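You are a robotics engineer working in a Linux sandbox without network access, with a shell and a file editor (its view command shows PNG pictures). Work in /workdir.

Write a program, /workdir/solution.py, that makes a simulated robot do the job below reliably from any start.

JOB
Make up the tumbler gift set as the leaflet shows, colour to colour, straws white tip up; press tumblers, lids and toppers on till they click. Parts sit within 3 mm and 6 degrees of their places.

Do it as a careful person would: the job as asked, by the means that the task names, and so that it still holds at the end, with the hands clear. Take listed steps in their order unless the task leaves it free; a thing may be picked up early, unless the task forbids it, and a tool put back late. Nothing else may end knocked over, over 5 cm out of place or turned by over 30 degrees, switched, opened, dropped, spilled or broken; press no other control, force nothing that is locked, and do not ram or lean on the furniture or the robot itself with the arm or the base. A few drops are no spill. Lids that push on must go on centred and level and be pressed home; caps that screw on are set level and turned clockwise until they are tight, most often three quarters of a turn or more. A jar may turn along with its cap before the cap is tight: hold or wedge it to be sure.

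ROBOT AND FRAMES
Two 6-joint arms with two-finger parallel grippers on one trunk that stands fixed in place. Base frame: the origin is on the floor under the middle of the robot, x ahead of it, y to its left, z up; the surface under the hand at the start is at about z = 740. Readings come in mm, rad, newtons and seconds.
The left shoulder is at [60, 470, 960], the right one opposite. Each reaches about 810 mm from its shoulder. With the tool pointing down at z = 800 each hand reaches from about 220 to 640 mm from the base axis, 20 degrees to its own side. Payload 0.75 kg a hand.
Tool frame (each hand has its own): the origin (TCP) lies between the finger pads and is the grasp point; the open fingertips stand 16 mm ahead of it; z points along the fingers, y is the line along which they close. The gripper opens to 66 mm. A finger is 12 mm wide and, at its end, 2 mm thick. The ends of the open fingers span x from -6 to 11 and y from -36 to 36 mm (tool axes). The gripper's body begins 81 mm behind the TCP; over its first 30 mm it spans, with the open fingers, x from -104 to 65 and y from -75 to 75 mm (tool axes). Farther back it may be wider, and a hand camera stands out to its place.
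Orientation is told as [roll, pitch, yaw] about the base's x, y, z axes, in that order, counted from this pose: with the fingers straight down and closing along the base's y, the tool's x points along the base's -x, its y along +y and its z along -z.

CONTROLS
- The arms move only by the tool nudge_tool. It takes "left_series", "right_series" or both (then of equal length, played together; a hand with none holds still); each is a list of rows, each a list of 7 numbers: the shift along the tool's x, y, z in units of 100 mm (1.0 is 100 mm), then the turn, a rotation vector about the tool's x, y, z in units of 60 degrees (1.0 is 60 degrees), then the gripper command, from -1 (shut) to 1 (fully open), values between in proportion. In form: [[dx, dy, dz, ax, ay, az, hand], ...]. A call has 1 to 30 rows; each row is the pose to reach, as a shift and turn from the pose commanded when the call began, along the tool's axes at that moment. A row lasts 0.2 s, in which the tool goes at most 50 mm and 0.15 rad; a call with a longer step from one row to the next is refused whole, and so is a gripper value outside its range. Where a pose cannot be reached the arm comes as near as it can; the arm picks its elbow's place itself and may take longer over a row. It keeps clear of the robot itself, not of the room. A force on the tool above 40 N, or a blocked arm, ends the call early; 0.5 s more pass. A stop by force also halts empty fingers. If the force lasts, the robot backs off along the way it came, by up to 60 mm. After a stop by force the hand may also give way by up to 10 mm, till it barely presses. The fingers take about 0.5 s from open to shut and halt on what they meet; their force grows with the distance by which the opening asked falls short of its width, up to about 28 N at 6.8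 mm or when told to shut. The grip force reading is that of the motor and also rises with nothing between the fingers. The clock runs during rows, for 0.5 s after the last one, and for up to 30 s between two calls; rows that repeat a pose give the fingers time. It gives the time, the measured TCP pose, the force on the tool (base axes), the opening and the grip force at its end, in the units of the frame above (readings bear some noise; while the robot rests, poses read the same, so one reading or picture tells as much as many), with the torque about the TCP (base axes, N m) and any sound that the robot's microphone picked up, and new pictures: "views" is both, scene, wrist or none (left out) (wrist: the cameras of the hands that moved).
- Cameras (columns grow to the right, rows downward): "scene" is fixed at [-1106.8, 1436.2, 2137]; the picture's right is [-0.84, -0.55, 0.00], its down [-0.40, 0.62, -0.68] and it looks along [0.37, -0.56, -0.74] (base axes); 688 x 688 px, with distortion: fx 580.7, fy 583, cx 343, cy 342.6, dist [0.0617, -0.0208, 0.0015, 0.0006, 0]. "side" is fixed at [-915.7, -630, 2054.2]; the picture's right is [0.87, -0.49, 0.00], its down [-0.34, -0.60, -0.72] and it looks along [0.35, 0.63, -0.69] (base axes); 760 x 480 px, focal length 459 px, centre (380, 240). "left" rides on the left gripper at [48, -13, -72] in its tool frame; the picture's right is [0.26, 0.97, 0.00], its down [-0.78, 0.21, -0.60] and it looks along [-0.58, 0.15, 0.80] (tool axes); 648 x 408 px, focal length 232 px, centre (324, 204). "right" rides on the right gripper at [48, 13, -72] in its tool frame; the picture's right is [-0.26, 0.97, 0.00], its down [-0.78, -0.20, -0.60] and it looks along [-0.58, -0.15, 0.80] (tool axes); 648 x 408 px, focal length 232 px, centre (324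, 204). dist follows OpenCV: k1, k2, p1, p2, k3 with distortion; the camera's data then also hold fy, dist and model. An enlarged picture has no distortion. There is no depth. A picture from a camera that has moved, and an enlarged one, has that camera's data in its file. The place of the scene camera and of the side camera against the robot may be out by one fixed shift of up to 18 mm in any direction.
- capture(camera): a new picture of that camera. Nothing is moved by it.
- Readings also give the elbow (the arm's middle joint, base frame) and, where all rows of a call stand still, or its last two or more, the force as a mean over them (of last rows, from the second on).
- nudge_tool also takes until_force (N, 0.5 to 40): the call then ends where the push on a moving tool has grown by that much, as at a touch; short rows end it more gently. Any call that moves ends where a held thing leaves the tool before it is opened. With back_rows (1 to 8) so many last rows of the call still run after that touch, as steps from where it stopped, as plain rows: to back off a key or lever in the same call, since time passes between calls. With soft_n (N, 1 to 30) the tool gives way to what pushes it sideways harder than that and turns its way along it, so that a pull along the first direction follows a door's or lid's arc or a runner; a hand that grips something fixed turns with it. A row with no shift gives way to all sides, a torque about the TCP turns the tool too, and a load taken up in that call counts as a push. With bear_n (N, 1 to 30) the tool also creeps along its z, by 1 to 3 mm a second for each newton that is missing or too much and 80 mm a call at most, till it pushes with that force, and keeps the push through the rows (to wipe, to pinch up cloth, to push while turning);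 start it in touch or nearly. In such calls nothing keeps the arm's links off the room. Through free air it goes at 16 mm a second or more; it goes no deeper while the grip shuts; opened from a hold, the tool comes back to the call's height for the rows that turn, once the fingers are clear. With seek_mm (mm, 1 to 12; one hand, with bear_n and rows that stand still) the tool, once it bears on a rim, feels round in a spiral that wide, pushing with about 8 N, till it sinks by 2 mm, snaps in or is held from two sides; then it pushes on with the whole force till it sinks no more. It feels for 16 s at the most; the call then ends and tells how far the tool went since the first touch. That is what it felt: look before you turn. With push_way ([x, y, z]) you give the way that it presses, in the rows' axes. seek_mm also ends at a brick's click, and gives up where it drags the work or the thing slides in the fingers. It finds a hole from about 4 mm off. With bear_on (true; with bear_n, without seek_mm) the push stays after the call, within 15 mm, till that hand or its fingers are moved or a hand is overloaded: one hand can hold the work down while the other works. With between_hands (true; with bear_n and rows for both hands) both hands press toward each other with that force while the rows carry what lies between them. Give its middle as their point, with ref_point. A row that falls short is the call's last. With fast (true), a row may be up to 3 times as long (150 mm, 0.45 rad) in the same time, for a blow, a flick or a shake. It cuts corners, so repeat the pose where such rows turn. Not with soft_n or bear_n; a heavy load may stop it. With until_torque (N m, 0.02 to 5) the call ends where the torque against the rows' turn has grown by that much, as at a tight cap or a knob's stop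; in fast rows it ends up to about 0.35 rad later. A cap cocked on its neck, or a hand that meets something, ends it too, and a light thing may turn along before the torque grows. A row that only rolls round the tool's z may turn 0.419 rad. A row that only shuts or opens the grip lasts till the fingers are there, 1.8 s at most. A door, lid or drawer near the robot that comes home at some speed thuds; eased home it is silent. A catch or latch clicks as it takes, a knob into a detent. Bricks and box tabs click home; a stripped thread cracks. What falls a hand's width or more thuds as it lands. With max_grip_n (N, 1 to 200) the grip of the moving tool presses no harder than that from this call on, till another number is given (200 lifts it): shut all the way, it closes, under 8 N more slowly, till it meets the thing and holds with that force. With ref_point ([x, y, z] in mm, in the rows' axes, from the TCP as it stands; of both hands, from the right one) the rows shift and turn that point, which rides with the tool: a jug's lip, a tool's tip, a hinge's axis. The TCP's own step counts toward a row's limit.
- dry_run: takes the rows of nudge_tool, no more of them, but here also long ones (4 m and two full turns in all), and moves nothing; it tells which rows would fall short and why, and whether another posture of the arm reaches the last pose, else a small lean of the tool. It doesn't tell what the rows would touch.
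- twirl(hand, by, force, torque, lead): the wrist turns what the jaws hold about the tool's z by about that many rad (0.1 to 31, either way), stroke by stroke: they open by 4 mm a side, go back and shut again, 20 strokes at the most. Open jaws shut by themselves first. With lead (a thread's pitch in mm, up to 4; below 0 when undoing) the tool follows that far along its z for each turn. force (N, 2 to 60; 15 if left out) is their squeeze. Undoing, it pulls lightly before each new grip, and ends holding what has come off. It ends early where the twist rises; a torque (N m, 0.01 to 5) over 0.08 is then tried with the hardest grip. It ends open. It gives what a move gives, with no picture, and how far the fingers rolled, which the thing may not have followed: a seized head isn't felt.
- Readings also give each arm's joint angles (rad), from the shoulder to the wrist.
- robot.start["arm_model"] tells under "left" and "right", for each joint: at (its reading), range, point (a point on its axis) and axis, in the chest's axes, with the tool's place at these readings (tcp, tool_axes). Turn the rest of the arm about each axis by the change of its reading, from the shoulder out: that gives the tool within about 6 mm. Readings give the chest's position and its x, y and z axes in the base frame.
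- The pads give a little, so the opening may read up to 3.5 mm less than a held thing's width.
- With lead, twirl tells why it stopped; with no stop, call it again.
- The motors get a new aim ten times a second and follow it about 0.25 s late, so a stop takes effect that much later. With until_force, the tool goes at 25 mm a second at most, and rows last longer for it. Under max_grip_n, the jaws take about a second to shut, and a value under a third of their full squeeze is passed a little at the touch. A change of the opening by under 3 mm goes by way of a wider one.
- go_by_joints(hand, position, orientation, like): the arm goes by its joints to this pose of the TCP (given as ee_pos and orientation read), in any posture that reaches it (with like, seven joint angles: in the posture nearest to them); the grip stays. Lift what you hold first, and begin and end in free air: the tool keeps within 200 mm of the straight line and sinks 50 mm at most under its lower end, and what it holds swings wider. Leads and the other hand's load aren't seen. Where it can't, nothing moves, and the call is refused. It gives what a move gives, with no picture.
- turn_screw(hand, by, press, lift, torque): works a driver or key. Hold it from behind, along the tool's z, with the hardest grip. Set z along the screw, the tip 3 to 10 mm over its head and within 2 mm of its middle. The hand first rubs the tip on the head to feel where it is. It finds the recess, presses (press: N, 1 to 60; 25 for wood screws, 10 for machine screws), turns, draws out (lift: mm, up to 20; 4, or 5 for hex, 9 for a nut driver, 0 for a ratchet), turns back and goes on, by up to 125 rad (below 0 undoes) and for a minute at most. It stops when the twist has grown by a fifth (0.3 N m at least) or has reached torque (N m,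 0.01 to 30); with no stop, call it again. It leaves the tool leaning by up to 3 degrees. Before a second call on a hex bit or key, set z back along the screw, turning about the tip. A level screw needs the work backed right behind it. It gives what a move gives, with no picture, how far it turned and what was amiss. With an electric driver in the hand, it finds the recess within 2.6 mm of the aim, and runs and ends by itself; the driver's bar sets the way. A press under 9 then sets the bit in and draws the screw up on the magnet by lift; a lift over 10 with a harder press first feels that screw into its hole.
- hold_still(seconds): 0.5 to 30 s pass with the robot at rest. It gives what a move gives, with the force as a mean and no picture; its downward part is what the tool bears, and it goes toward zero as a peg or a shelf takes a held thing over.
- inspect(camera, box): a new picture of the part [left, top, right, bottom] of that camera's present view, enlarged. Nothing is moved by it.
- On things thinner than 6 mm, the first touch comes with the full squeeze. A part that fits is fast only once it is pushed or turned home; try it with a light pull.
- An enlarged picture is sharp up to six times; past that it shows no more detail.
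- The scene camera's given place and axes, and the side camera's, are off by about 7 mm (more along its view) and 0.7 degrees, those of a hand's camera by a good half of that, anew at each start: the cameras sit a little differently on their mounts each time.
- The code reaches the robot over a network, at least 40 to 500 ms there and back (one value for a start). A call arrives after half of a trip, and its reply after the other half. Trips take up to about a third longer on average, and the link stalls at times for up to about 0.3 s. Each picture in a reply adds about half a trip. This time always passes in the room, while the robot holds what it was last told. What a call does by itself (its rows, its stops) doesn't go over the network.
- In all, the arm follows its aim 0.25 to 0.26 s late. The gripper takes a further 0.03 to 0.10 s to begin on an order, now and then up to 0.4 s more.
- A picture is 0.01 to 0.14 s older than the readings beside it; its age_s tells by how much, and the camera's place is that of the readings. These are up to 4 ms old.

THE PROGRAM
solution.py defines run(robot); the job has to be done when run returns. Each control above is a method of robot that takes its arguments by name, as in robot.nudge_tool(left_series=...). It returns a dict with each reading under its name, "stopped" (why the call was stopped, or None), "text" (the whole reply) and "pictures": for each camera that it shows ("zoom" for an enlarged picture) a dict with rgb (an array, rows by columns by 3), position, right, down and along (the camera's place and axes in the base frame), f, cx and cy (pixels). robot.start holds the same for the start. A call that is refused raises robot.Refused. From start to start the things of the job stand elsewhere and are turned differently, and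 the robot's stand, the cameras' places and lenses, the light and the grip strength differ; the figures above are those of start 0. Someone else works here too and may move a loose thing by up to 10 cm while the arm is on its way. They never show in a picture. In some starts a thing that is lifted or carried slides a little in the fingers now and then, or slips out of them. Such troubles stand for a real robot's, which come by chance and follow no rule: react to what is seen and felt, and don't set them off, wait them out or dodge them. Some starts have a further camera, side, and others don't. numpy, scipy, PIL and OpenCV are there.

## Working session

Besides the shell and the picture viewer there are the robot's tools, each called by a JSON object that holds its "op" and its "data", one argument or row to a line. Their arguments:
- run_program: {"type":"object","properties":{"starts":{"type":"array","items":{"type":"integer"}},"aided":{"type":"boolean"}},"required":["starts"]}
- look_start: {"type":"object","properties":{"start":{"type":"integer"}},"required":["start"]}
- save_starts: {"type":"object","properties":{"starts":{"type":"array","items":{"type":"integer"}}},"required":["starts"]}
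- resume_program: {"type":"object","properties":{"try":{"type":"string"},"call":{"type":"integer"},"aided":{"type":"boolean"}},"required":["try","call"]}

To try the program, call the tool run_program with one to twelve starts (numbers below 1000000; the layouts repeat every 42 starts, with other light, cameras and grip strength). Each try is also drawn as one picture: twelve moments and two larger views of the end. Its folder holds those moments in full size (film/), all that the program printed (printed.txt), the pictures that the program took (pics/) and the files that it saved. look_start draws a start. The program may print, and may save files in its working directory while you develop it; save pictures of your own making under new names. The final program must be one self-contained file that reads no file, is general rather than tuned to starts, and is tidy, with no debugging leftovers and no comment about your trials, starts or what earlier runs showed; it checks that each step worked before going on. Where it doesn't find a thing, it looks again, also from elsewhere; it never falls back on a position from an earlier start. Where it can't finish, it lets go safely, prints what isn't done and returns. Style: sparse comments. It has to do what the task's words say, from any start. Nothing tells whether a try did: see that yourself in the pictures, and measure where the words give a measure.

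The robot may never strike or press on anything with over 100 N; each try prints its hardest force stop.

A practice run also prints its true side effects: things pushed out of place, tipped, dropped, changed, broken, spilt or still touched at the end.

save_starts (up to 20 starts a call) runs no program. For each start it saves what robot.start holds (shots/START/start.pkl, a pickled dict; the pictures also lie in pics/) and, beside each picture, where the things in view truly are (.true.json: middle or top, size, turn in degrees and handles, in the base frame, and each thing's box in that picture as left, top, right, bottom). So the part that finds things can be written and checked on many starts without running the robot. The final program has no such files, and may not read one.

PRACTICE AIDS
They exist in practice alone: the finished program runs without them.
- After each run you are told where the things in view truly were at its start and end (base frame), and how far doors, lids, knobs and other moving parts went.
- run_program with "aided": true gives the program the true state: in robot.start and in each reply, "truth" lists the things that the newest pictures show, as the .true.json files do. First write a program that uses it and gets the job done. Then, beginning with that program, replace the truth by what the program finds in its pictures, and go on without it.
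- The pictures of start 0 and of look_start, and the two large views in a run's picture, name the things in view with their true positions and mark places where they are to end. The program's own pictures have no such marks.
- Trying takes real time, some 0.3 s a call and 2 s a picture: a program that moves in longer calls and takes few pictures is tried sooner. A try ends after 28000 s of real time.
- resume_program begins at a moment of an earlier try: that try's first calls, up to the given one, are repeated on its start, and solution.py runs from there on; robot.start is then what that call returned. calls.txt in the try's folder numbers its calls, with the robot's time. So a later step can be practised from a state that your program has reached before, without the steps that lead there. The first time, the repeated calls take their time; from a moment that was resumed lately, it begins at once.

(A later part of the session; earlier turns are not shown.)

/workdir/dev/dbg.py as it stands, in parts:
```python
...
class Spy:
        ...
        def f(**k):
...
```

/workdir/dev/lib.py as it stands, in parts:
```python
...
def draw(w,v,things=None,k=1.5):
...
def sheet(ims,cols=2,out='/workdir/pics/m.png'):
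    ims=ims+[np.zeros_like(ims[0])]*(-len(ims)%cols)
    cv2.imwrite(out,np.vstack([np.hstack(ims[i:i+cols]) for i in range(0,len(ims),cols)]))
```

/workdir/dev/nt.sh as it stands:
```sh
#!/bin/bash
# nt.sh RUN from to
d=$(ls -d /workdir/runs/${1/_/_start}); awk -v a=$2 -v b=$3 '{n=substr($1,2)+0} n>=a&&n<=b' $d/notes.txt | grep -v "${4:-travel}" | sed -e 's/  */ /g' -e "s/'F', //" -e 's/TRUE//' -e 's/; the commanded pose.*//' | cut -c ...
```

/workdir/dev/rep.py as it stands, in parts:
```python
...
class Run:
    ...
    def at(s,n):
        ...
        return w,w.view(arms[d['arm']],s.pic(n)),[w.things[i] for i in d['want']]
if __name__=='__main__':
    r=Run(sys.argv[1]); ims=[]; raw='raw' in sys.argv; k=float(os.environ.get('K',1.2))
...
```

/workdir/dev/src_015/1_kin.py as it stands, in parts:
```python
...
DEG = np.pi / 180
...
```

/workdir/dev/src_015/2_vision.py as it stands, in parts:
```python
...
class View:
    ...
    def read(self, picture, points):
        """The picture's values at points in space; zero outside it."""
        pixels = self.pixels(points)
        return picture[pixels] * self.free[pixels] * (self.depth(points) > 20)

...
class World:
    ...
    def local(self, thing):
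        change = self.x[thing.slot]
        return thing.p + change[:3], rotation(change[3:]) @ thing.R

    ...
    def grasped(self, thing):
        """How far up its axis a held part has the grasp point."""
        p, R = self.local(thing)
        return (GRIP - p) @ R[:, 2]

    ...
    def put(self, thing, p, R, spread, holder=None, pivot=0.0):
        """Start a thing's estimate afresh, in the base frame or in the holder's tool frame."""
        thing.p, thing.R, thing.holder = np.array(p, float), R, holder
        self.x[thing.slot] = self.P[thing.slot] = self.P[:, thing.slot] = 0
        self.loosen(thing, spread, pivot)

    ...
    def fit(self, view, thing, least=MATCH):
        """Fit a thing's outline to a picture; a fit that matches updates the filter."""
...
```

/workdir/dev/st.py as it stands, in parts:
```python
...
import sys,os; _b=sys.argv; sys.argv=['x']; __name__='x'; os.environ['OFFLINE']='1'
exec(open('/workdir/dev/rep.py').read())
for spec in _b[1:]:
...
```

```bash
cd /workdir; ls -d runs/015*; for d in runs/015*; do echo $d $(ls $d | tr '\n' ' ') $(wc -l < $d/calls.txt 2>/dev/null); done; free -m; nproc; dmesg 2>/dev/null | tail -5; ps aux --sort=-rss | head -5 | cut -c1-200; ls /tmp | head -80 | tr '\n' ' '
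```

```text
runs/015_start0
runs/015_start10
runs/015_start16
runs/015_start17
runs/015_start18
runs/015_start19
runs/015_start20
runs/015_start21
runs/015_start22
runs/015_start23
runs/015_start24
runs/015_start28
runs/015_start0 notes.txt pics printed.txt solution.py
runs/015_start10 notes.txt pics printed.txt solution.py
runs/015_start16 notes.txt pics printed.txt solution.py
runs/015_start17 calls.txt film film.png log.pkl notes.txt pics printed.txt solution.py 631
runs/015_start18 notes.txt pics printed.txt solution.py
runs/015_start19 notes.txt pics printed.txt solution.py
runs/015_start20 notes.txt pics printed.txt solution.py
runs/015_start21 notes.txt pics printed.txt solution.py
runs/015_start22 calls.txt film film.png log.pkl notes.txt pics printed.txt solution.py 570
runs/015_start23 calls.txt film film.png log.pkl notes.txt pics printed.txt solution.py 674
runs/015_start24 notes.txt pics printed.txt solution.py
runs/015_start28 calls.txt film film.png log.pkl notes.txt pics printed.txt solution.py 548
               total        used        free      shared  buff/cache   available
Mem:            3984         352        3536          13         330        3631
Swap:              0           0           0
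2
USER       PID %CPU %MEM    VSZ   RSS TTY      STAT START   TIME COMMAND
root         1  0.4  0.3  67980 14868 ?        S<Ll Dec22   3:15 /process_api --firecracker-init --addr 0.0.0.0:2024 --max-ws-buffer-size 32768 --block-local-connections --log-vsock-port 5002 --contro
agent    21223  0.0  0.1   7112  4232 ?        R    01:41   0:00 ps aux --sort=-rss
agent    21225  0.0  0.0   7696  3408 ?        S    01:41   0:00 cut -c1-200
008_11.pkl 008_2.pkl 008_20.pkl 008_23.pkl 008_25.pkl 008_26.pkl 008_28.pkl 008_9.pkl a.png a.py a.txt b.py bash_jobs.1000 bash_tool_7494d857-4fa7-4352-9202-39a2ce1d766d bench_src.pkl bench_src_010.pkl c0a.pkl c0b.pkl c1a.pkl c1b.pkl cmp.py cmp2.py d.py dr.py e.py f0.txt f1.txt f10.txt f11.txt f12.txt f13.txt f14.txt f15.txt f16.txt f17.txt f18.txt f19.txt f2.txt f20.txt f21.txt f22.txt f23.txt f24.txt f25.txt f26.txt f27.txt f28.txt f29.txt f3.txt f4.txt f5.txt f6.txt f7.txt f8.txt f9.txt fF10.txt fF11.txt fF12.txt fF14.txt fF3.txt fF5.txt fF7.txt fF9.txt l1.txt l2.txt modes.py o1 o2 sl.py t.py terrain11.pkl terrain2.pkl terrain20.pkl terrain23.pkl terrain25.pkl terrain26.pkl terrain28.pkl terrain9.pkl bash: runs/015_start0/calls.txt: No such file or directory
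bash: runs/015_start10/calls.txt: No such file or directory
bash: runs/015_start16/calls.txt: No such file or directory
bash: runs/015_start18/calls.txt: No such file or directory
bash: runs/015_start19/calls.txt: No such file or directory
bash: runs/015_start20/calls.txt: No such file or directory
bash: runs/015_start21/calls.txt: No such file or directory
bash: runs/015_start24/calls.txt: No such file or directory
```

```bash
cd /workdir; grep -H "home? .* topper" runs/015_*/notes.txt | cut -c6-130 | sed 's/.notes.txt//' ; python3 dev/sm.py 015_17 015_22 015_23 015_28 | grep -e == -e '!' -e '^      ' -e THUD -e VIA -e 'A.* A' | cut -c1-170
```

```text
015_start17:[513] home? purple topper aside 0.3 high -0.3 lean 0.4 True [-0.   0.5 13.2]
015_start17:[543] home? teal topper aside 0.4 high -0.2 lean 0.1 True [-0.6  0.2 13.2]
015_start17:[609] home? pink topper aside 0.6 high -0.4 lean 5.1 True [ 3.6  4.6 13. ]
015_start17:[621] home? pink topper aside 3.1 high -0.6 lean 1.3 True [ 0.9  0.7 12.9]
015_start22:[481] home? purple topper aside 0.4 high -0.2 lean 0.1 True [-0.3 -0.2 13.2]
015_start22:[509] home? teal topper aside 0.7 high -0.1 lean 0.7 True [-0.5 -0.1 13.4]
015_start22:[559] home? pink topper aside 0.3 high -0.2 lean 0.4 True [ 0.7 -0.7 13.3]
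015_start23:[503] home? purple topper aside 0.4 high -0.3 lean 1.5 True [ 1.2 -1.6 13.2]
015_start23:[518] home? purple topper aside 1.1 high -0.2 lean 1.1 True [ 0.4 -0.  13.3]
015_start23:[550] home? teal topper aside 0.5 high -0.1 lean 1.8 True [-1.9  1.3 13.3]
015_start23:[562] home? teal topper aside 0.7 high 0.7 lean 0.6 True [-0.8  0.7 14.1]
015_start23:[636] home? pink topper aside 1.5 high -0.1 lean 1.7 True [-0.3 -2.7 13.4]
015_start23:[649] home? pink topper aside 2.1 high -0.2 lean 1.3 True [-1.9 -1.8 13.3]
015_start23:[662] home? pink topper aside 1.3 high 0.1 lean 1.2 True [-1.5 -2.1 13.5]
015_start28:[462] home? pink topper aside 0.3 high -0.1 lean 1.6 True [-0.7 -1.2 13.4]
015_start28:[489] home? teal topper aside 0.3 high -0.1 lean 0.7 True [-0.4  0.8 13.3]
015_start28:[535] home? purple topper aside 0.3 high -0.1 lean 0.7 True [ 0.4  0.4 13.3]
== 015_start17
313 pi lid r c2.7 t-0 VIA
396 te stra r c4.5 t-70 VIA o5.2 A
437 pi stra r c3.8 t-70 VIA o3.9 A
543 pi topp l c0.0 t10 !ltop o2.6 !ltop A !ltop A !ltop o2.2 A p8 p12 p18 SNAP
== 015_start22
136 pu tumb l c0.0 t10 o1.2 A SNAP p10 !lboo
261 te lid r c2.5 t-0 VIA
309 pi lid l c0.2 t0 o0.7 !ltum A SNAP
337 pu stra l c0.3 t30 o5.4 o1.1 A A
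509 pi topp r c2.4 t10 VIA
== 015_start23
387 te stra r c4.8 t-70 VIA o5.1 A
431 pi stra r c3.8 t-70 VIA o4.1 A
562 pi topp r c2.3 t-0 VIA !rtop
      [565] pink topper: the pink topper is not where it was
      [585] located pink topper [ 322.4 -355.9  750.5] [-18.7 -97.   15.6] None
585 pi topp r c12.2 t50 VIA
== 015_start28
280 pu lid r c7.5 t-4 VIA
489 pu topp r c2.4 t0 VIA
```

```bash
cd /workdir; for n in 0 10 16 18 19 20 21 24; do d=runs/015_start$n; echo "== $n $(ls $d/pics | wc -l) $(stat -c %y $d/notes.txt | cut -c12-19) printed: $(head -c 300 $d/printed.txt)"; tail -2 $d/notes.txt | cut -c1-160; done; stat -c '%n %y' runs/015_start{17,22,23,28}/notes.txt runs/015_start17/solution.py; dev/nt.sh 015_17 543 622 | cut -c1-170
```

```text
== 0 48 00:44:26 printed: 
[44]   found pink boot 0.82 [480. 402. 742.]
[44]   found teal boot 0.78 [348. 273. 742.]
== 10 50 00:56:48 printed: 
[46]   later pink topper 1.2 []
[46]   later teal topper 0.0 []
== 16 50 00:56:33 printed: 
[46]   found purple topper 0.68 [ 393. -291.  742.]
[46]   found pink topper 0.63 [537.  27. 742.]
== 18 48 00:56:39 printed: 
[44]   found pink boot 0.60 [660. 432. 742.]
[44]   found purple tumbler 0.50 [603. 519. 742.]
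== 19 48 00:44:04 printed: 
[44]   found pink topper 0.62 [ 630. -207.  742.]
[44]   found teal topper 0.62 [ 321. -111.  742.]
== 20 48 00:44:26 printed: 
[44]   found pink straw 0.78 [ 438. -297.  742.]
[44]   found teal straw 0.84 [ 531. -279.  742.]
== 21 50 00:56:32 printed: 
[46]   found teal boot 0.59 [456. 399. 742.]
[46]   found teal tumbler 0.39 [339. 402. 742.]
== 24 50 00:56:46 printed: 
[46]   found teal topper 0.64 [588. -60. 742.]
[46]   found purple topper 0.63 [ 381. -267.  742.]
runs/015_start17/notes.txt 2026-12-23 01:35:32.094976908 +0000
runs/015_start22/notes.txt 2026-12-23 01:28:57.978994607 +0000
runs/015_start23/notes.txt 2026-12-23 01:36:41.178973805 +0000
runs/015_start28/notes.txt 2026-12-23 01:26:32.923001121 +0000
runs/015_start17/solution.py 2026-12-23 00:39:59.958786900 +0000
[543] look r f1096 teal straw 18 0.89 2 | teal topper 88 0.94 1
[543] left est off [-0. -0.4 -0.2] lean [-0.1 0. ] click ([-11.1, 7.4, -5.4], 0.1) 39.4 
[543] home? teal topper aside 0.4 high -0.2 lean 0.1 True [-0.6 0.2 13.2]
[543] pink topper: left cost 0.0 tilt 10 yaw -60 h 16 axis z 1.00 skew 0 None None
[546] look l f514 pink topper 86 0.94 0
[548] look l f438 pink topper 91 0.95 1
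[548] servo [-0.8 -0.8 -0.6]
[552] look l f383 pink topper 93 0.98 0
[552] servo [ 0. -1.4 -0.4]
[553] gap 22.3 ([-1.8, 2.3, 0.6], 23.1)
[555] look l f232 pink topper 39 0.97 1
[555] held cost 0.0 tilt 9 h 16 None None None
[558] retry Fit(seen=33, share=np.float64(0.3939393939393939), surprise=np.float64(0.569866442673422))
[558] refit [ 6.4 0.4 27.2] [-0.2 -0. -1. ] 36 0.39 0
[558] refit [ 7.3 0.4 32.2] [-0.2 -0. -1. ] 34 0.32 2
[558] refit [ 8.1 0.4 37.1] [-0.2 -0. -1. ] 36 0.28 2
[558] refit [ 8.9 0.4 42. ] [-0.2 -0. -1. ] 41 0.44 5
[558] refit [ 9.7 0.4 47. ] [-0.2 -0. -1. ] 44 0.20 1
[558] refit [10.6 0.4 51.9] [-0.2 -0. -1. ] 42 0.10 0
[558] refit [11.4 0.4 56.8] [-0.2 -0. -1. ] 43 0.07 3
[558] refit [12.2 0.4 61.8] [-0.2 -0. -1. ] 26 0.31 6
[558] look l f232 pink straw 32 1.00 0 | pink topper 33 0.39 1 !!
[558] observe cost 5.6 doubt 2.6 at 152
[560] look l f461 pink straw 45 0.98 0 | pink topper 76 0.47 4
[563] look r f938 pink straw 46 0.98 0 | pink topper 45 0.76 2
[567] retry Fit(seen=63, share=np.float64(0.3968253968253968), surprise=np.float64(0.2673607732873027))
[567] refit [ 6.9 1.4 27.5] [-0.2 -0. -1. ] 68 0.49 1
[567] refit [ 7.8 1.4 32.4] [-0.2 -0. -1. ] 65 0.42 1
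[567] refit [ 8.6 1.4 37.4] [-0.2 -0. -1. ] 65 0.32 3
[567] refit [ 9.5 1.4 42.3] [-0.2 -0. -1. ] 69 0.39 6
[567] refit [10.4 1.4 47.2] [-0.2 -0. -1. ] 73 0.18 1
[567] refit [11.2 1.4 52.1] [-0.2 -0. -1. ] 71 0.23 4
[567] refit [12.1 1.4 57. ] [-0.2 -0. -1. ] 51 0.06 0
[567] refit [13. 1.4 62. ] [-0.2 -0. -1. ] 37 0.14 2
[567] look l f438 pink straw 34 1.00 1 | pink topper 63 0.40 0 !!
[568] look r f1074 pink straw 51 0.98 2 | pink topper 39 0.69 0
[569] servo [-0.8 -1.1 -1.8]
[570] servo [ 0.9 0.8 -1.9]
[571] servo [-0.6 0.9 -1.5]
[572] servo [ 1.6 -1.1 0.4]
[573] above est off [-1.1 0.6 13. ] lean [-0. 0.1] ([4.0, -2.6, 0.6], 23.2) 22.5 
[574] in est off [ 0.7 -1. 10.3] lean [-0.4 0.4] ([-5.1, 2.1, -1.3], 22.9) 22.5 
[576] retry Fit(seen=33, share=np.float64(0.42424242424242425), surprise=np.float64(0.5063282316477666))
[576] refit [ 6.7 1.5 27.3] [-0.2 -0. -1. ] 31 0.48 0
[576] refit [ 7.5 1.5 32.3] [-0.2 -0. -1. ] 34 0.38 1
[576] refit [ 8.3 1.5 37.2] [-0.2 -0. -1. ] 35 0.31 3
[576] refit [ 9.2 1.5 42.1] [-0.2 -0. -1. ] 37 0.51 6
[576] refit [10. 1.5 47. ] [-0.2 -0. -1. ] 38 0.18 1
[576] refit [10.8 1.5 52. ] [-0.2 -0. -1. ] 38 0.13 2
[576] refit [11.6 1.5 56.9] [-0.2 -0. -1. ] 33 0.09 1
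[576] refit [12.4 1.5 61.8] [-0.2 -0. -1. ] 25 0.12 1
[576] look l f232 pink straw 18 0.94 6 | pink topper 33 0.42 1 !!
[580] look l f442 pink straw 29 1.00 1 | pink topper 64 0.47 1
[581] look r f1099 pink straw 54 0.94 0 | pink topper 43 0.72 2
[582] servo [-0.3 0. 3.1]
[583] servo [-0.2 0.6 -2.1]
[584] servo [ 0.6 0.5 -0.4]
[584] above est off [ 0.6 0.5 13.1] lean [-0. 0.] ([3.6, -1.4, -0.3], 23.3) 22.5 
[585] in est off [ 1. -0.2 10.4] lean [-0.5 0.3] ([-5.4, 2.7, -0.5], 22.6) 22.5 
[587] retry Fit(seen=38, share=np.float64(0.42105263157894735), surprise=np.float64(0.31392353510071724))
[587] refit [ 7.1 1.7 27.7] [-0.2 -0.1 -1. ] 36 0.58 3
[587] refit [ 7.9 1.7 32.6] [-0.2 -0.1 -1. ] 34 0.53 3
[587] refit [ 8.7 1.7 37.6] [-0.2 -0.1 -1. ] 34 0.59 4
[587] refit [ 9.5 1.7 42.5] [-0.2 -0.1 -1. ] 39 0.49 8
[587] refit [10.3 1.7 47.4] [-0.2 -0.1 -1. ] 41 0.17 1
[587] refit [11.1 1.7 52.4] [-0.2 -0.1 -1. ] 41 0.12 3
[587] refit [11.9 1.7 57.3] [-0.2 -0.1 -1. ] 35 0.09 0
[587] refit [12.7 1.7 62.2] [-0.2 -0.1 -1. ] 25 0.16 2
[587] look l f232 pink straw 27 0.93 1 | pink topper 38 0.42 0 !!
[587] observe cost 8.0 doubt 2.2 at 150
[589] look l f452 pink straw 39 1.00 3 | pink topper 68 0.47 1
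[590] look r f1001 pink straw 51 1.00 0 | pink topper 40 0.57 6
[592] look l f438 pink straw 28 1.00 0 | pink topper 61 0.51 0
[593] look r f1086 pink straw 54 0.98 1 | pink topper 45 0.62 1
[594] servo [ 1.9 0.2 -1. ]
[595] servo [-0.5 1.3 0.5]
[596] servo [-1.3 1.1 0.1]
[597] servo [-0.5 0.3 1.2]
[597] above est off [-0.4 0.2 14.7] lean [-0.1 0.1] ([0.4, 0.3, 0.3], 23.5) 22.5 
[598] in est off [ 0. -0.3 5.6] lean [-0.1 0.2] ([4.1, -1.8, 1.3], 22.8) 22.5 
[599] down est off [-0.3 -1.4 1.6] lean [-0.1 0.3] ([0.4, 0.2, 0.7], 22.9) 22.5 
[600] pushed [-1.4 1.7 -0. ] ([-4.2, 2.0, 8.3], 22.8)
[601] pushed [-1.2 2. -0. ] ([-3.6, 2.2, 11.8], 23.1)
[602] pushed [ 0.5 3.7 -0. ] ([-2.1, 1.6, 18.3], 23.5)
[602] pressed est off [ 0.3 3. -3.9] lean [-0.4 -1.3] ([-2.1, 1.6, 18.3], 23.5) 22.2 
[603] servo [1.5 2.1 1.2]
[604] servo [1.6 1.1 1.7]
[605] TEXT None ['heard: snap']
[608] look l f519 pink straw 0 0.00 0 !! | pink topper 66 0.88 1
[609] look r f1104 pink straw 22 0.86 1 | pink topper 87 0.97 3
[609] left est off [ 0. -0.4 -0.4] lean [2.9 4.2] click ([-10.0, 5.6, -5.5], 0.1) 39.2 
[609] home? pink topper aside 0.6 high -0.4 lean 5.1 True [ 3.6 4.6 13. ]
[612] look l f534 pink topper 59 0.92 0
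[614] look l f435 pink topper 69 0.96 0
[614] servo [-0.9 0.7 -4.6]
[616] look l f381 pink topper 68 0.94 0
[616] servo [-0.7 0.4 -2.1]
[617] gap 22.2 ([-1.9, 1.5, -0.2], 22.7)
[618] servo [ 0.8 -0. 0.2]
[621] look l f530 pink straw 0 0.00 0 !! | pink topper 63 0.86 3
[621] left est off [-1.4 -2.5 -0.6] lean [-0.9 -0.9] click ([6.4, -3.3, 2.1], 0.1) 39.3 
[621] home? pink topper aside 3.1 high -0.6 lean 1.3 True [ 0.9 0.7 12.9]
```

```bash
cd /workdir; export OMP_NUM_THREADS=1 OPENBLAS_NUM_THREADS=1; cat dev/src/3_find.py; K=0.9 C=3 python3 dev/rep.py 015_17 555 558 560 563 567 568 >/dev/null
```

```text
# ---------------------------------------------------------------- finding things

CELL = 3.0
GROUND = np.stack(np.meshgrid(np.arange(252, 828, CELL), np.arange(-660, 780, CELL), TABLE + 2, indexing='ij'), -1)[:, :, 0]


def arcs(radius, heights, start, stop, count):
    angles = np.linspace(start, stop, count) * DEG
    return [(radius * np.cos(a), radius * np.sin(a), z) for a in angles for z in heights]


def drum(radius, foot, top):
    return {'paint': arcs(radius, [foot + 3], -60, 60, 5) + arcs(radius - 3, [top], 90, 270, 5) + [(radius / 2, 0, top)],
            'other': arcs(radius + 3.5, [foot - 1], -80, 80, 5) + arcs(radius + 3.5, [top], 100, 260, 5)}


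# What points about a standing part look like; x is towards the camera.
PROBES = {
    'ring': {'paint': arcs(33.5, [27], 0, 330, 12), 'wood': arcs(43, [21], -105, 105, 8)},
    'boot': drum(30, 0, 26),
    'lid': drum(27, 8, 18),
    'topper': drum(10, 3, 20),
    'tumbler': {'paint': arcs(26.5, [15, 45, 75, 110], -45, 45, 3), 'dark': arcs(17, [130], 0, 300, 6),
                'other': arcs(34, [0], -50, 50, 3) + arcs(34, [30, 70, 110], -90, 90, 2)},
    'straw': {'paint': arcs(1, range(40, 141, 20), 0, 0, 1),
              'other': arcs(9, range(40, 141, 25), -90, 90, 2) + [(0, 0, 160), (7, 0, 10)]},
}


def unclaimed(view, solids):
    """The part of a picture that the known things do not cover."""
    covered = np.zeros(view.free.shape, np.uint8)
    for solid in solids:
        if view.depth(solid).min() > 20:
            cv2.fillConvexPoly(covered, cv2.convexHull(np.rint(view.project(solid)).astype(np.int32)), 1)
    return 1 - cv2.dilate(covered, np.ones((3, 3))).astype(np.float32)


def evidence(view, kind, colour, solids=()):
    """For each spot of the table: how well the part would fit the picture there, and how well it is seen."""
    clear = unclaimed(view, solids)
    paint = view.field('swirl' if kind == 'tumbler' else colour, colour, 0.7)
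    pictures = {'paint': cv2.dilate(paint, np.ones((3, 3))) if kind == 'ring' else paint, 'other': 1 - paint,
                'wood': view.tint('wood'), 'dark': ramp(view.image.max(2), 130, 90)}
    middle = GROUND + UP * np.mean(PROBES[kind]['paint'], 0)[2]
    ray = middle - view.p
    weight = view.read(clear, middle) * np.minimum(350 / norm(ray), 1) ** 2
    if kind in ('tumbler', 'straw'):
        weight *= ramp(norm(unit(ray)[..., :2]), 0.2, 0.6)
    likely = view.read(np.maximum(cv2.dilate(paint, np.ones((9, 9))), (kind == 'ring') * pictures['wood']), middle) > 0.3
    spots = GROUND[likely][:, None]
    turned = np.swapaxes(spin(2, bearing(view.p - spots[:, 0])), 1, 2)
    score = likely.astype(np.float32)
    for look, points in PROBES[kind].items():
        points = spots + np.array(points, float) @ turned
        seen = view.read(clear, points).mean(1)
        score[likely] *= ramp(view.read(clear * pictures[look], points).mean(1) / np.maximum(seen, 0.7), 0.15, 1)
        weight[likely] *= seen
    return score, weight


def votes(views, kind, colour, solids):
    total, weights = 0, 0.25
    for view in views:
        score, weight = evidence(view, kind, colour, solids)
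        weight = cv2.blur(weight, (3, 3))
        total += weight * (0.8 * cv2.dilate(score, np.ones((3, 3))) + 0.2 * cv2.blur(score, (3, 3)))
        weights += weight
    return total / weights


def peaks(field, count):
    found, field = [], field.copy()
    for _ in range(count):
        at = np.unravel_index(field.argmax(), field.shape)
        found.append((field[at], GROUND[at]))
        field[norm(GROUND - GROUND[at]) < 30] = 0
    return found


def find_stand(view):
    """Score, colours in order, middle and yaw of the best row of three rings in a picture."""
    rings = {colour: peaks(cv2.blur(evidence(view, 'ring', colour)[0], (3, 3)), 2) for colour in COLOURS}
    best = 0.0, None, None, None
    for k in range(3):
        colours = COLOURS[k:] + COLOURS[:k]
        for (a, first), (b, middle), (c, last) in itertools.product(*(rings[colour] for colour in colours)):
            askew = norm((first + last) / 2 - middle) / 20 + abs(norm(last - first) - 2 * RING_PITCH) / 70
            score = (a * b * c) ** (1 / 3) * (1 - askew ** 2)
            if score > best[0]:
                best = score, colours, (first + middle + last) / 3, bearing(last - first)
    return best


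def surround(points, reach):
    return (np.reshape(points, (-1, 1, 3)) + reach * np.vstack([np.eye(3), -np.eye(3)])).reshape(-1, 3)


class Traces:
    """What some pictures show of one part's colour, apart from the things that are known."""

    def __init__(self, thing, views, point, scene):
        self.thing, self.layers = thing, []
        alike = [p + piece_points(piece, 2) @ R.T for other, (p, R), _ in scene for piece in other.pieces
                 if piece.paint == thing.colour or piece.paint == 'swirl' and other.colour == thing.colour]
        solids = [solid for *_, solid in scene]
        for view in views:
            telling = unclaimed(view, alike)
            gap = {'tumbler': 30, 'lid': 48}.get(thing.kind, 0) * view.f / max(norm(point - view.p), 150)
            paint = closed(view.tint(thing.colour) * telling, gap)
            telling *= np.maximum(unclaimed(view, solids), paint)
            self.layers.append((view, paint * telling, telling))

    def share(self, points, blur=0, normals=None, pool=()):
        """How far the pictures agree that points have the colour."""
        hits, seen = 0, 0.5
        for view, paint, telling in self.layers:
            facing = 1 if normals is None else ((view.p - points) * normals).sum(-1) > 0
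            paint = np.minimum(cv2.dilate(paint, np.ones((blur, blur))), telling) if blur else paint
            hits, seen = hits + facing * view.read(paint, points), seen + facing * view.read(telling, points)
        return hits.sum(pool) / seen.sum(pool)

    def rays(self, blob):
        """Origins and directions of lines of sight through the patches of colour that lie over a blob."""
        origins, rays, reach = [], [], self.thing.height + self.thing.radius
        for view, paint, _ in self.layers:
            patches = ndimage.label(ndimage.binary_dilation(paint > 0.5, iterations=2))[0] * (paint > 0.5)
            touched = np.unique(view.read(patches, surround(blob, self.thing.radius / 2)))
            rows, columns = np.nonzero(np.isin(patches, touched[touched > 0]))
            sight = unit(np.c_[(np.c_[columns, rows] - view.centre) / view.f, np.ones(len(rows))]) @ view.R.T
            sight = sight[norm(np.cross(blob.mean(0) - view.p, sight)) < reach]
            rays += list(np.random.default_rng(0).permutation(sight)[:min(len(sight) // 4, 70)])
            origins += [view.p] * (len(rays) - len(origins))
        return np.reshape(origins, (-1, 3)), np.reshape(rays, (-1, 3))

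    def rate(self, middles, axes, origins, rays):
        """How well the part would lie within its colour, and cover it, at each of these middles and axes."""
        thing, turned = self.thing, np.swapaxes(frame(axes), 1, 2)
        pieces = [piece for piece in thing.pieces if piece.paint in (thing.colour, 'swirl')]
        body = np.vstack([piece_points(piece._replace(foot=piece.foot + 1.5, top=piece.top - 1.5),
                                       -2 - piece.bevel_top / 2, 8, int(piece.top - piece.foot) // 20 + 2)
                          for piece in pieces])
        feet = middles - axes * thing.height / 2
        points = feet[:, None] + body @ turned
        inside = self.share(points, 0, body * [1, 1, 0] @ turned if thing.kind == 'tumbler' else None, 1)
        covered = np.any([np.isfinite(entries(origins - feet[:, None], rays, axes[:, None], 0, piece.radius + 1.5,
                                              piece.foot - 1, piece.top + 1)) for piece in pieces], 0)
        lowest = points[..., 2].min(1)
        return (inside * (0.3 + 0.7 * covered.sum(1) / max(len(rays), 1))
                - 0.05 * abs(axes[:, 2]) * norm(axes[:, :2]) - ramp(lowest, TABLE - 3, TABLE - 25))

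    def poses(self, blob):
        """Ratings, middles and axes of the part within a blob of points, for each way that it may lie."""
        chance, found, size = np.random.default_rng(0), [], self.thing.height
        longest, sights = np.linalg.svd(blob - blob.mean(0), full_matrices=False)[2][0], self.rays(blob)
        for facing in np.vstack([UP, -UP, longest, -longest, spin(2, np.arange(6) * np.pi / 3)[..., 0]]):
            middles = (blob.mean(0) + blob[chance.integers(len(blob), size=10)]) / 2
            axes = np.tile(facing, (10, 1))
            for noise in 0.7 ** np.arange(8):
                shifts, turns = chance.normal(size=(2, 10, 16, 3)) * noise * (np.arange(16) > 0)[:, None]
                slides = axes[:, None] * chance.normal(size=(10, 16, 1)) * noise * size / 8
                middles = (middles[:, None] + 6 * shifts + slides).reshape(-1, 3)
                axes = unit(axes[:, None] + turns * min(0.2, 20 / size)).reshape(-1, 3)
                ratings = self.rate(middles, axes, *sights) - (axes @ facing < 0.7)
                best = np.argsort(-ratings)[:10]
                middles, axes = middles[best], axes[best]
            found.append((ratings.max(), middles.mean(0), unit(axes.mean(0))))
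        found.sort(key=lambda pose: -pose[0])
        found = [pose for i, pose in enumerate(found) if pose[0] > found[0][0] - 0.1
                 and all(pose[2] @ earlier[2] < 0.94 for earlier in found[:i])][:5]
        for rating, middle, axis in found[:]:
            rest = np.r_[middle[:2], TABLE + 2 + (size / 2 if abs(axis[2]) > 0.7 else self.thing.radius)]
            square = unit(axis * (UP if abs(axis[2]) > 0.7 else 1 - UP))
            if 3 < norm(rest - middle) + norm(square - axis) * size / 2 < 8 + size / 5:
                found.append((rating, rest, square))
        return found


def openness(view, p, R):
    """How far a picture bears out which end of a boot is open: the closed end is evenly shaded."""
    facing = unit(view.p - p - 13 * R[:, 2]) @ R[:, 2]
    spokes = spin(2, np.arange(24) * np.pi / 12)[:, None, :, 0] * np.arange(0, 26, 1.5)[:, None]
    shades = view.read(cv2.GaussianBlur(view.image.mean(2), (0, 0), 1), p + (spokes + 26 * (facing > 0) * UP) @ R.T)
    return facing * np.clip(np.median(np.ptp(np.log(shades + 1), axis=1)) / 0.04 - 2, -1, 1) * shades.all(1).mean()


def blobs(voxels, field):
    """The connected parts of a field as arrays of their strongest points, the strongest first."""
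    labels = ndimage.label(field, np.ones((3, 3, 3)))[0][field > 0]
    voxels, field = voxels[field > 0], field[field > 0]
    parts = [(field[labels == k], voxels[labels == k]) for k in np.flatnonzero(np.bincount(labels) > 3)]
    return [points[values > values.max() - 0.12] for values, points in sorted(parts, key=lambda part: -part[0].max())]


def cores(mask, gap, width):
    """The stretches of a mask that are so wide, once its narrow gaps are closed."""
    return ndimage.maximum_filter(ndimage.minimum_filter(ndimage.maximum_filter(mask, gap), gap + width - 1), width)


class Terrain:
    """Whatever else is on the table, as heights over a grid."""

    STEP = 2 * CELL
    SPOTS = GROUND[::2, ::2]
    LEVELS = TABLE + 2 + STEP * np.arange(56)
    VOXELS = (SPOTS[:, :, None] + np.outer(LEVELS - LEVELS[0], UP)).astype(np.float32)

    def __init__(self, heights, bare):
        self.heights, self.bare = heights, bare
        solid = self.LEVELS <= heights[..., None]
        self.distances = self.STEP * (ndimage.distance_transform_edt(~solid) - ndimage.distance_transform_edt(solid))

    def bare_around(self):
        """How far the ground is bare about each spot."""
        return self.STEP * ndimage.distance_transform_edt(np.pad(self.bare, 1))[1:-1, 1:-1]

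    def clearance(self, points):
        cells = np.moveaxis(points - self.SPOTS[0, 0], -1, 0) / self.STEP
        beside = np.maximum(-cells[0], 0) * self.STEP
        return ndimage.map_coordinates(self.distances, cells, order=1, mode='nearest') + beside - self.STEP / 2

    @classmethod
    def unseen(cls):
        return cls(np.where(cls.SPOTS[..., 0] > 620, TABLE + 300, TABLE + 190), np.zeros(cls.SPOTS.shape[:2], bool))

    @classmethod
    def carved(cls, views, solids):
        """Bare ground shows no edges; on the rest, things rise as far as the pictures agree on colour or black."""
        voxels, marked, seen, edged = cls.VOXELS, 0, 0, 0
        for view in views:
            image, clear = cv2.GaussianBlur(view.image, (0, 0), 0.8), unclaimed(view, solids) * view.free
            high, light = image.max(2), np.percentile(image.mean(2), 90)
            ink = (np.ptp(image, axis=2) > 0.25 * high + 8) | (high < 0.28 * light)
            edges = np.hypot(*np.gradient(np.log(image.mean(2) + 10))) > 0.035
            layers = np.dstack([clear, clear * ndimage.maximum_filter(ink, 3), clear * (ink | edges)])
            depth, uv = view.depth(voxels), view.project(voxels).reshape(len(voxels), -1, 2)
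            shown = sample(layers, uv).reshape(voxels.shape) * (ramp(depth, 750, 450) * (depth > 40))[..., None]
            seen, marked, edged = seen + shown[..., 0], marked + shown[..., 1], edged + shown[:, :, 0, 2]
        taken = np.zeros(edged.shape, np.uint8)
        for solid in solids:
            cells = np.rint((solid - cls.SPOTS[0, 0])[:, 1::-1] / cls.STEP).astype(np.int32)
            cv2.fillConvexPoly(taken, cv2.convexHull(cells), 1)
        busy = (edged > 0.3 * seen[:, :, 0] - 0.1) & ~ndimage.binary_dilation(taken, iterations=2)
        bulky = cores(busy, 3, 9)
        solid = (ndimage.uniform_filter(1.0 * (marked > 0.72 * seen + 0.5), 2) > 0.6) & bulky[..., None]
        heights = np.where(solid, cls.LEVELS, cls.LEVELS[0]).max(2).clip(max=TABLE + 240)
        tall = ndimage.maximum_filter(np.where(heights > TABLE + 110, heights + 20, 0), (13, 23)) * cores(busy, 7, 9)
        heights = np.max([ndimage.maximum_filter(heights, 3) * bulky, tall, TABLE + 2 + 6 * busy], 0)
        return cls(heights, heights < TABLE + 3)
```

View /workdir/pics/m.png

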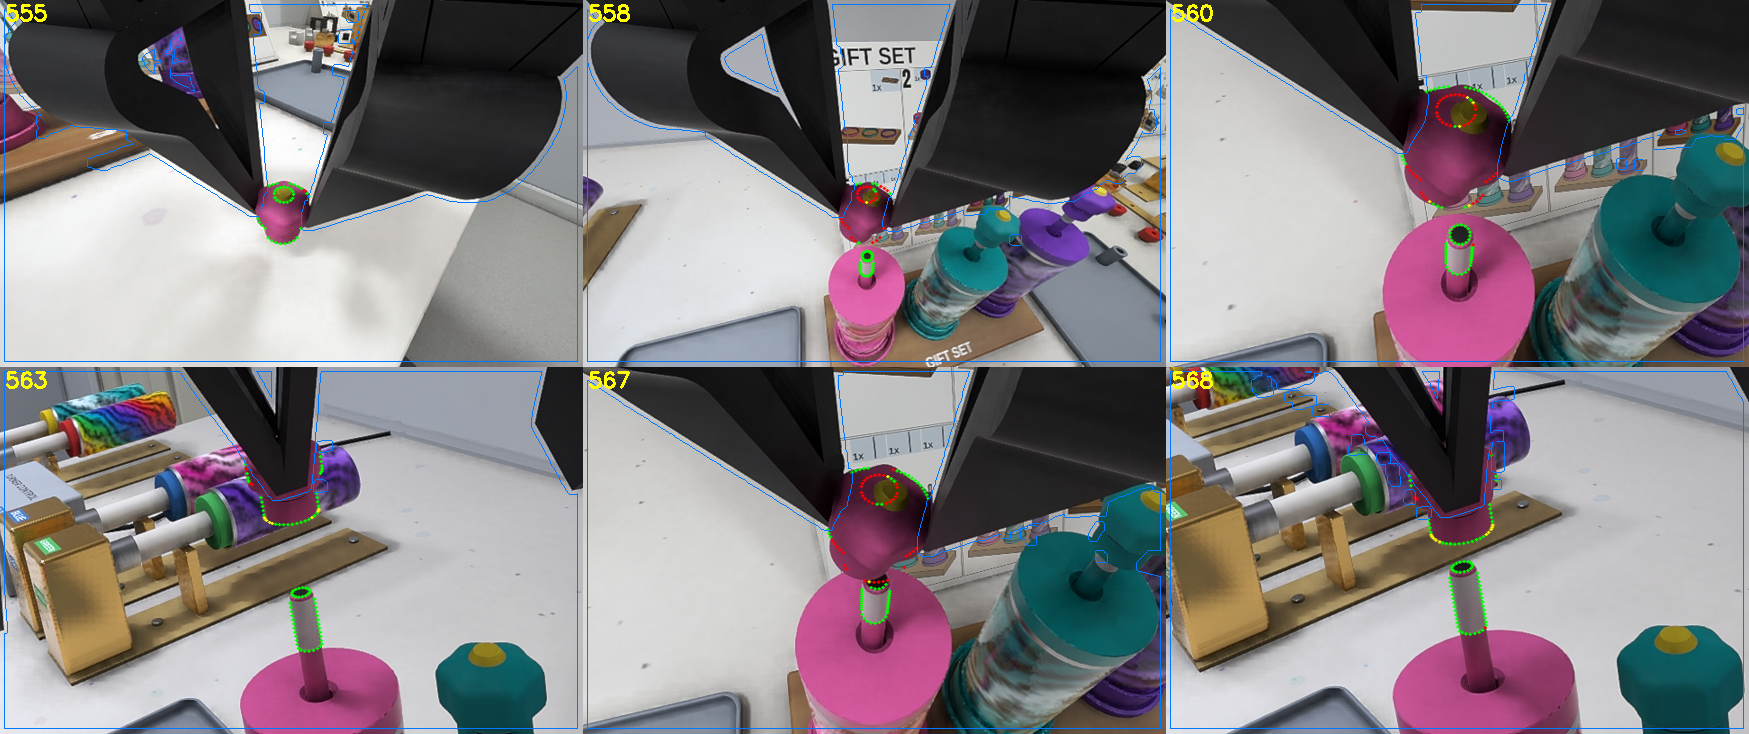

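```bash
cd /workdir; export OMP_NUM_THREADS=1 OPENBLAS_NUM_THREADS=1; cat > /tmp/d.py <<'E'
import sys; sys.argv=['x']
exec(open('/workdir/dev/rep.py').read().split("if __name__")[0])
np.set_printoptions(precision=1,suppress=True,linewidth=200)
r=Run('015_17'); ims=[]
for n in (555,558,560,563,567,568,580,581,589,590,593):
    line=''
    for spread in ([4,.7,4,1.5,6,1.5],[3,1.5,3,8,8,3],[3,1.5,3,14,14,5]):
        w,v,ts=r.at(n); t=ts[-1]
        if len(ts)>1: w.fit(v,ts[0])
        p,R=w.local(t); w.put(t,p,R,spread,t.holder,w.grasped(t)); f=w.fit(v,t); p,R=w.local(t)
        line+=f' | {f.seen} {f.share:.2f} {f.surprise:.0f} p{p} ax{R[:2,2]/DEG}'
    print(n,line)
    if n in(558,560,563,567,568,590): im=draw(w,v,[t],.9); ims.append(cv2.resize(im,(583,367)))
sheet(ims,3)
E
python3 /tmp/d.py
```

```text
555  | 39 1.00 0 p[ 6.7  0.3 26.7] ax[-9.1 -0.9] | 39 1.00 0 p[ 6.6  0.4 26.8] ax[-9.  -1.2] | 39 1.00 0 p[ 6.6  0.4 26.7] ax[-8.8 -1.2]
558  | 36 0.39 0 p[ 6.4  0.4 27.2] ax[-9.3 -0.8] | 40 0.90 4 p[ 6.8  4.8 27. ] ax[ -8.6 -16.6] | 40 0.90 1 p[ 6.8  4.8 27. ] ax[ -8.6 -16.8]
560  | 76 0.46 4 p[ 7.9  1.7 25.1] ax[-8.5 -3.1] | 78 0.91 4 p[ 7.   4.5 26.5] ax[ -8.5 -16.2] | 78 0.91 1 p[ 7.   4.6 26.5] ax[ -8.3 -16.4]
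563  | 46 0.76 1 p[ 6.9  1.4 27.7] ax[-9.8 -2.7] | 46 0.98 3 p[ 6.8  4.4 27.3] ax[ -9.2 -15.4] | 47 0.98 2 p[ 6.8  4.7 27.2] ax[ -9.1 -16.9]
567  | 68 0.49 1 p[ 5.7  1.5 27.8] ax[-5.9 -2.7] | 66 0.82 4 p[ 6.9  4.8 27.1] ax[ -8.9 -16.6] | 67 0.85 1 p[ 6.9  4.8 27.1] ax[ -9.  -16.7]
568  | 39 0.72 1 p[ 6.6  1.8 27.4] ax[-9.6 -3.5] | 42 0.90 3 p[ 6.7  4.9 27.4] ax[ -9.2 -15.3] | 43 0.91 1 p[ 6.7  5.2 27.3] ax[ -9.2 -16.3]
580  | 60 0.52 1 p[ 7.8  1.3 27. ] ax[-11.1  -3.5] | 61 0.80 3 p[ 7.9  3.7 26.7] ax[-10.3 -14.3] | 61 0.85 1 p[ 7.9  3.7 26.6] ax[-10.2 -14.4]
581  | 45 0.76 1 p[ 6.8  1.8 27.4] ax[-9.9 -4.6] | 48 0.92 3 p[ 6.9  4.6 27.3] ax[ -9.5 -15.4] | 49 0.92 1 p[ 6.9  4.9 27.3] ax[ -9.5 -16.4]
589  | 70 0.53 5 p[ 5.   1.  31.6] ax[-10.3  -5.3] | 74 0.81 3 p[ 6.9  4.7 27. ] ax[ -8.9 -16.5] | 74 0.81 1 p[ 6.9  4.7 27. ] ax[ -8.9 -16.5]
590  | 43 0.77 2 p[ 7.8  2.4 27.7] ax[-13.7  -6.4] | 40 0.95 3 p[ 6.7  5.4 27.7] ax[ -9.6 -17.1] | 41 0.98 1 p[ 6.4  6.  27.6] ax[ -8.5 -19.6]
593  | 44 0.95 2 p[ 7.4  2.8 27.5] ax[-13.2  -8.5] | 45 0.96 2 p[ 6.6  5.1 27.4] ax[-10.3 -17.4] | 43 0.95 1 p[ 6.5  5.3 27.3] ax[ -9.9 -18.3]
```

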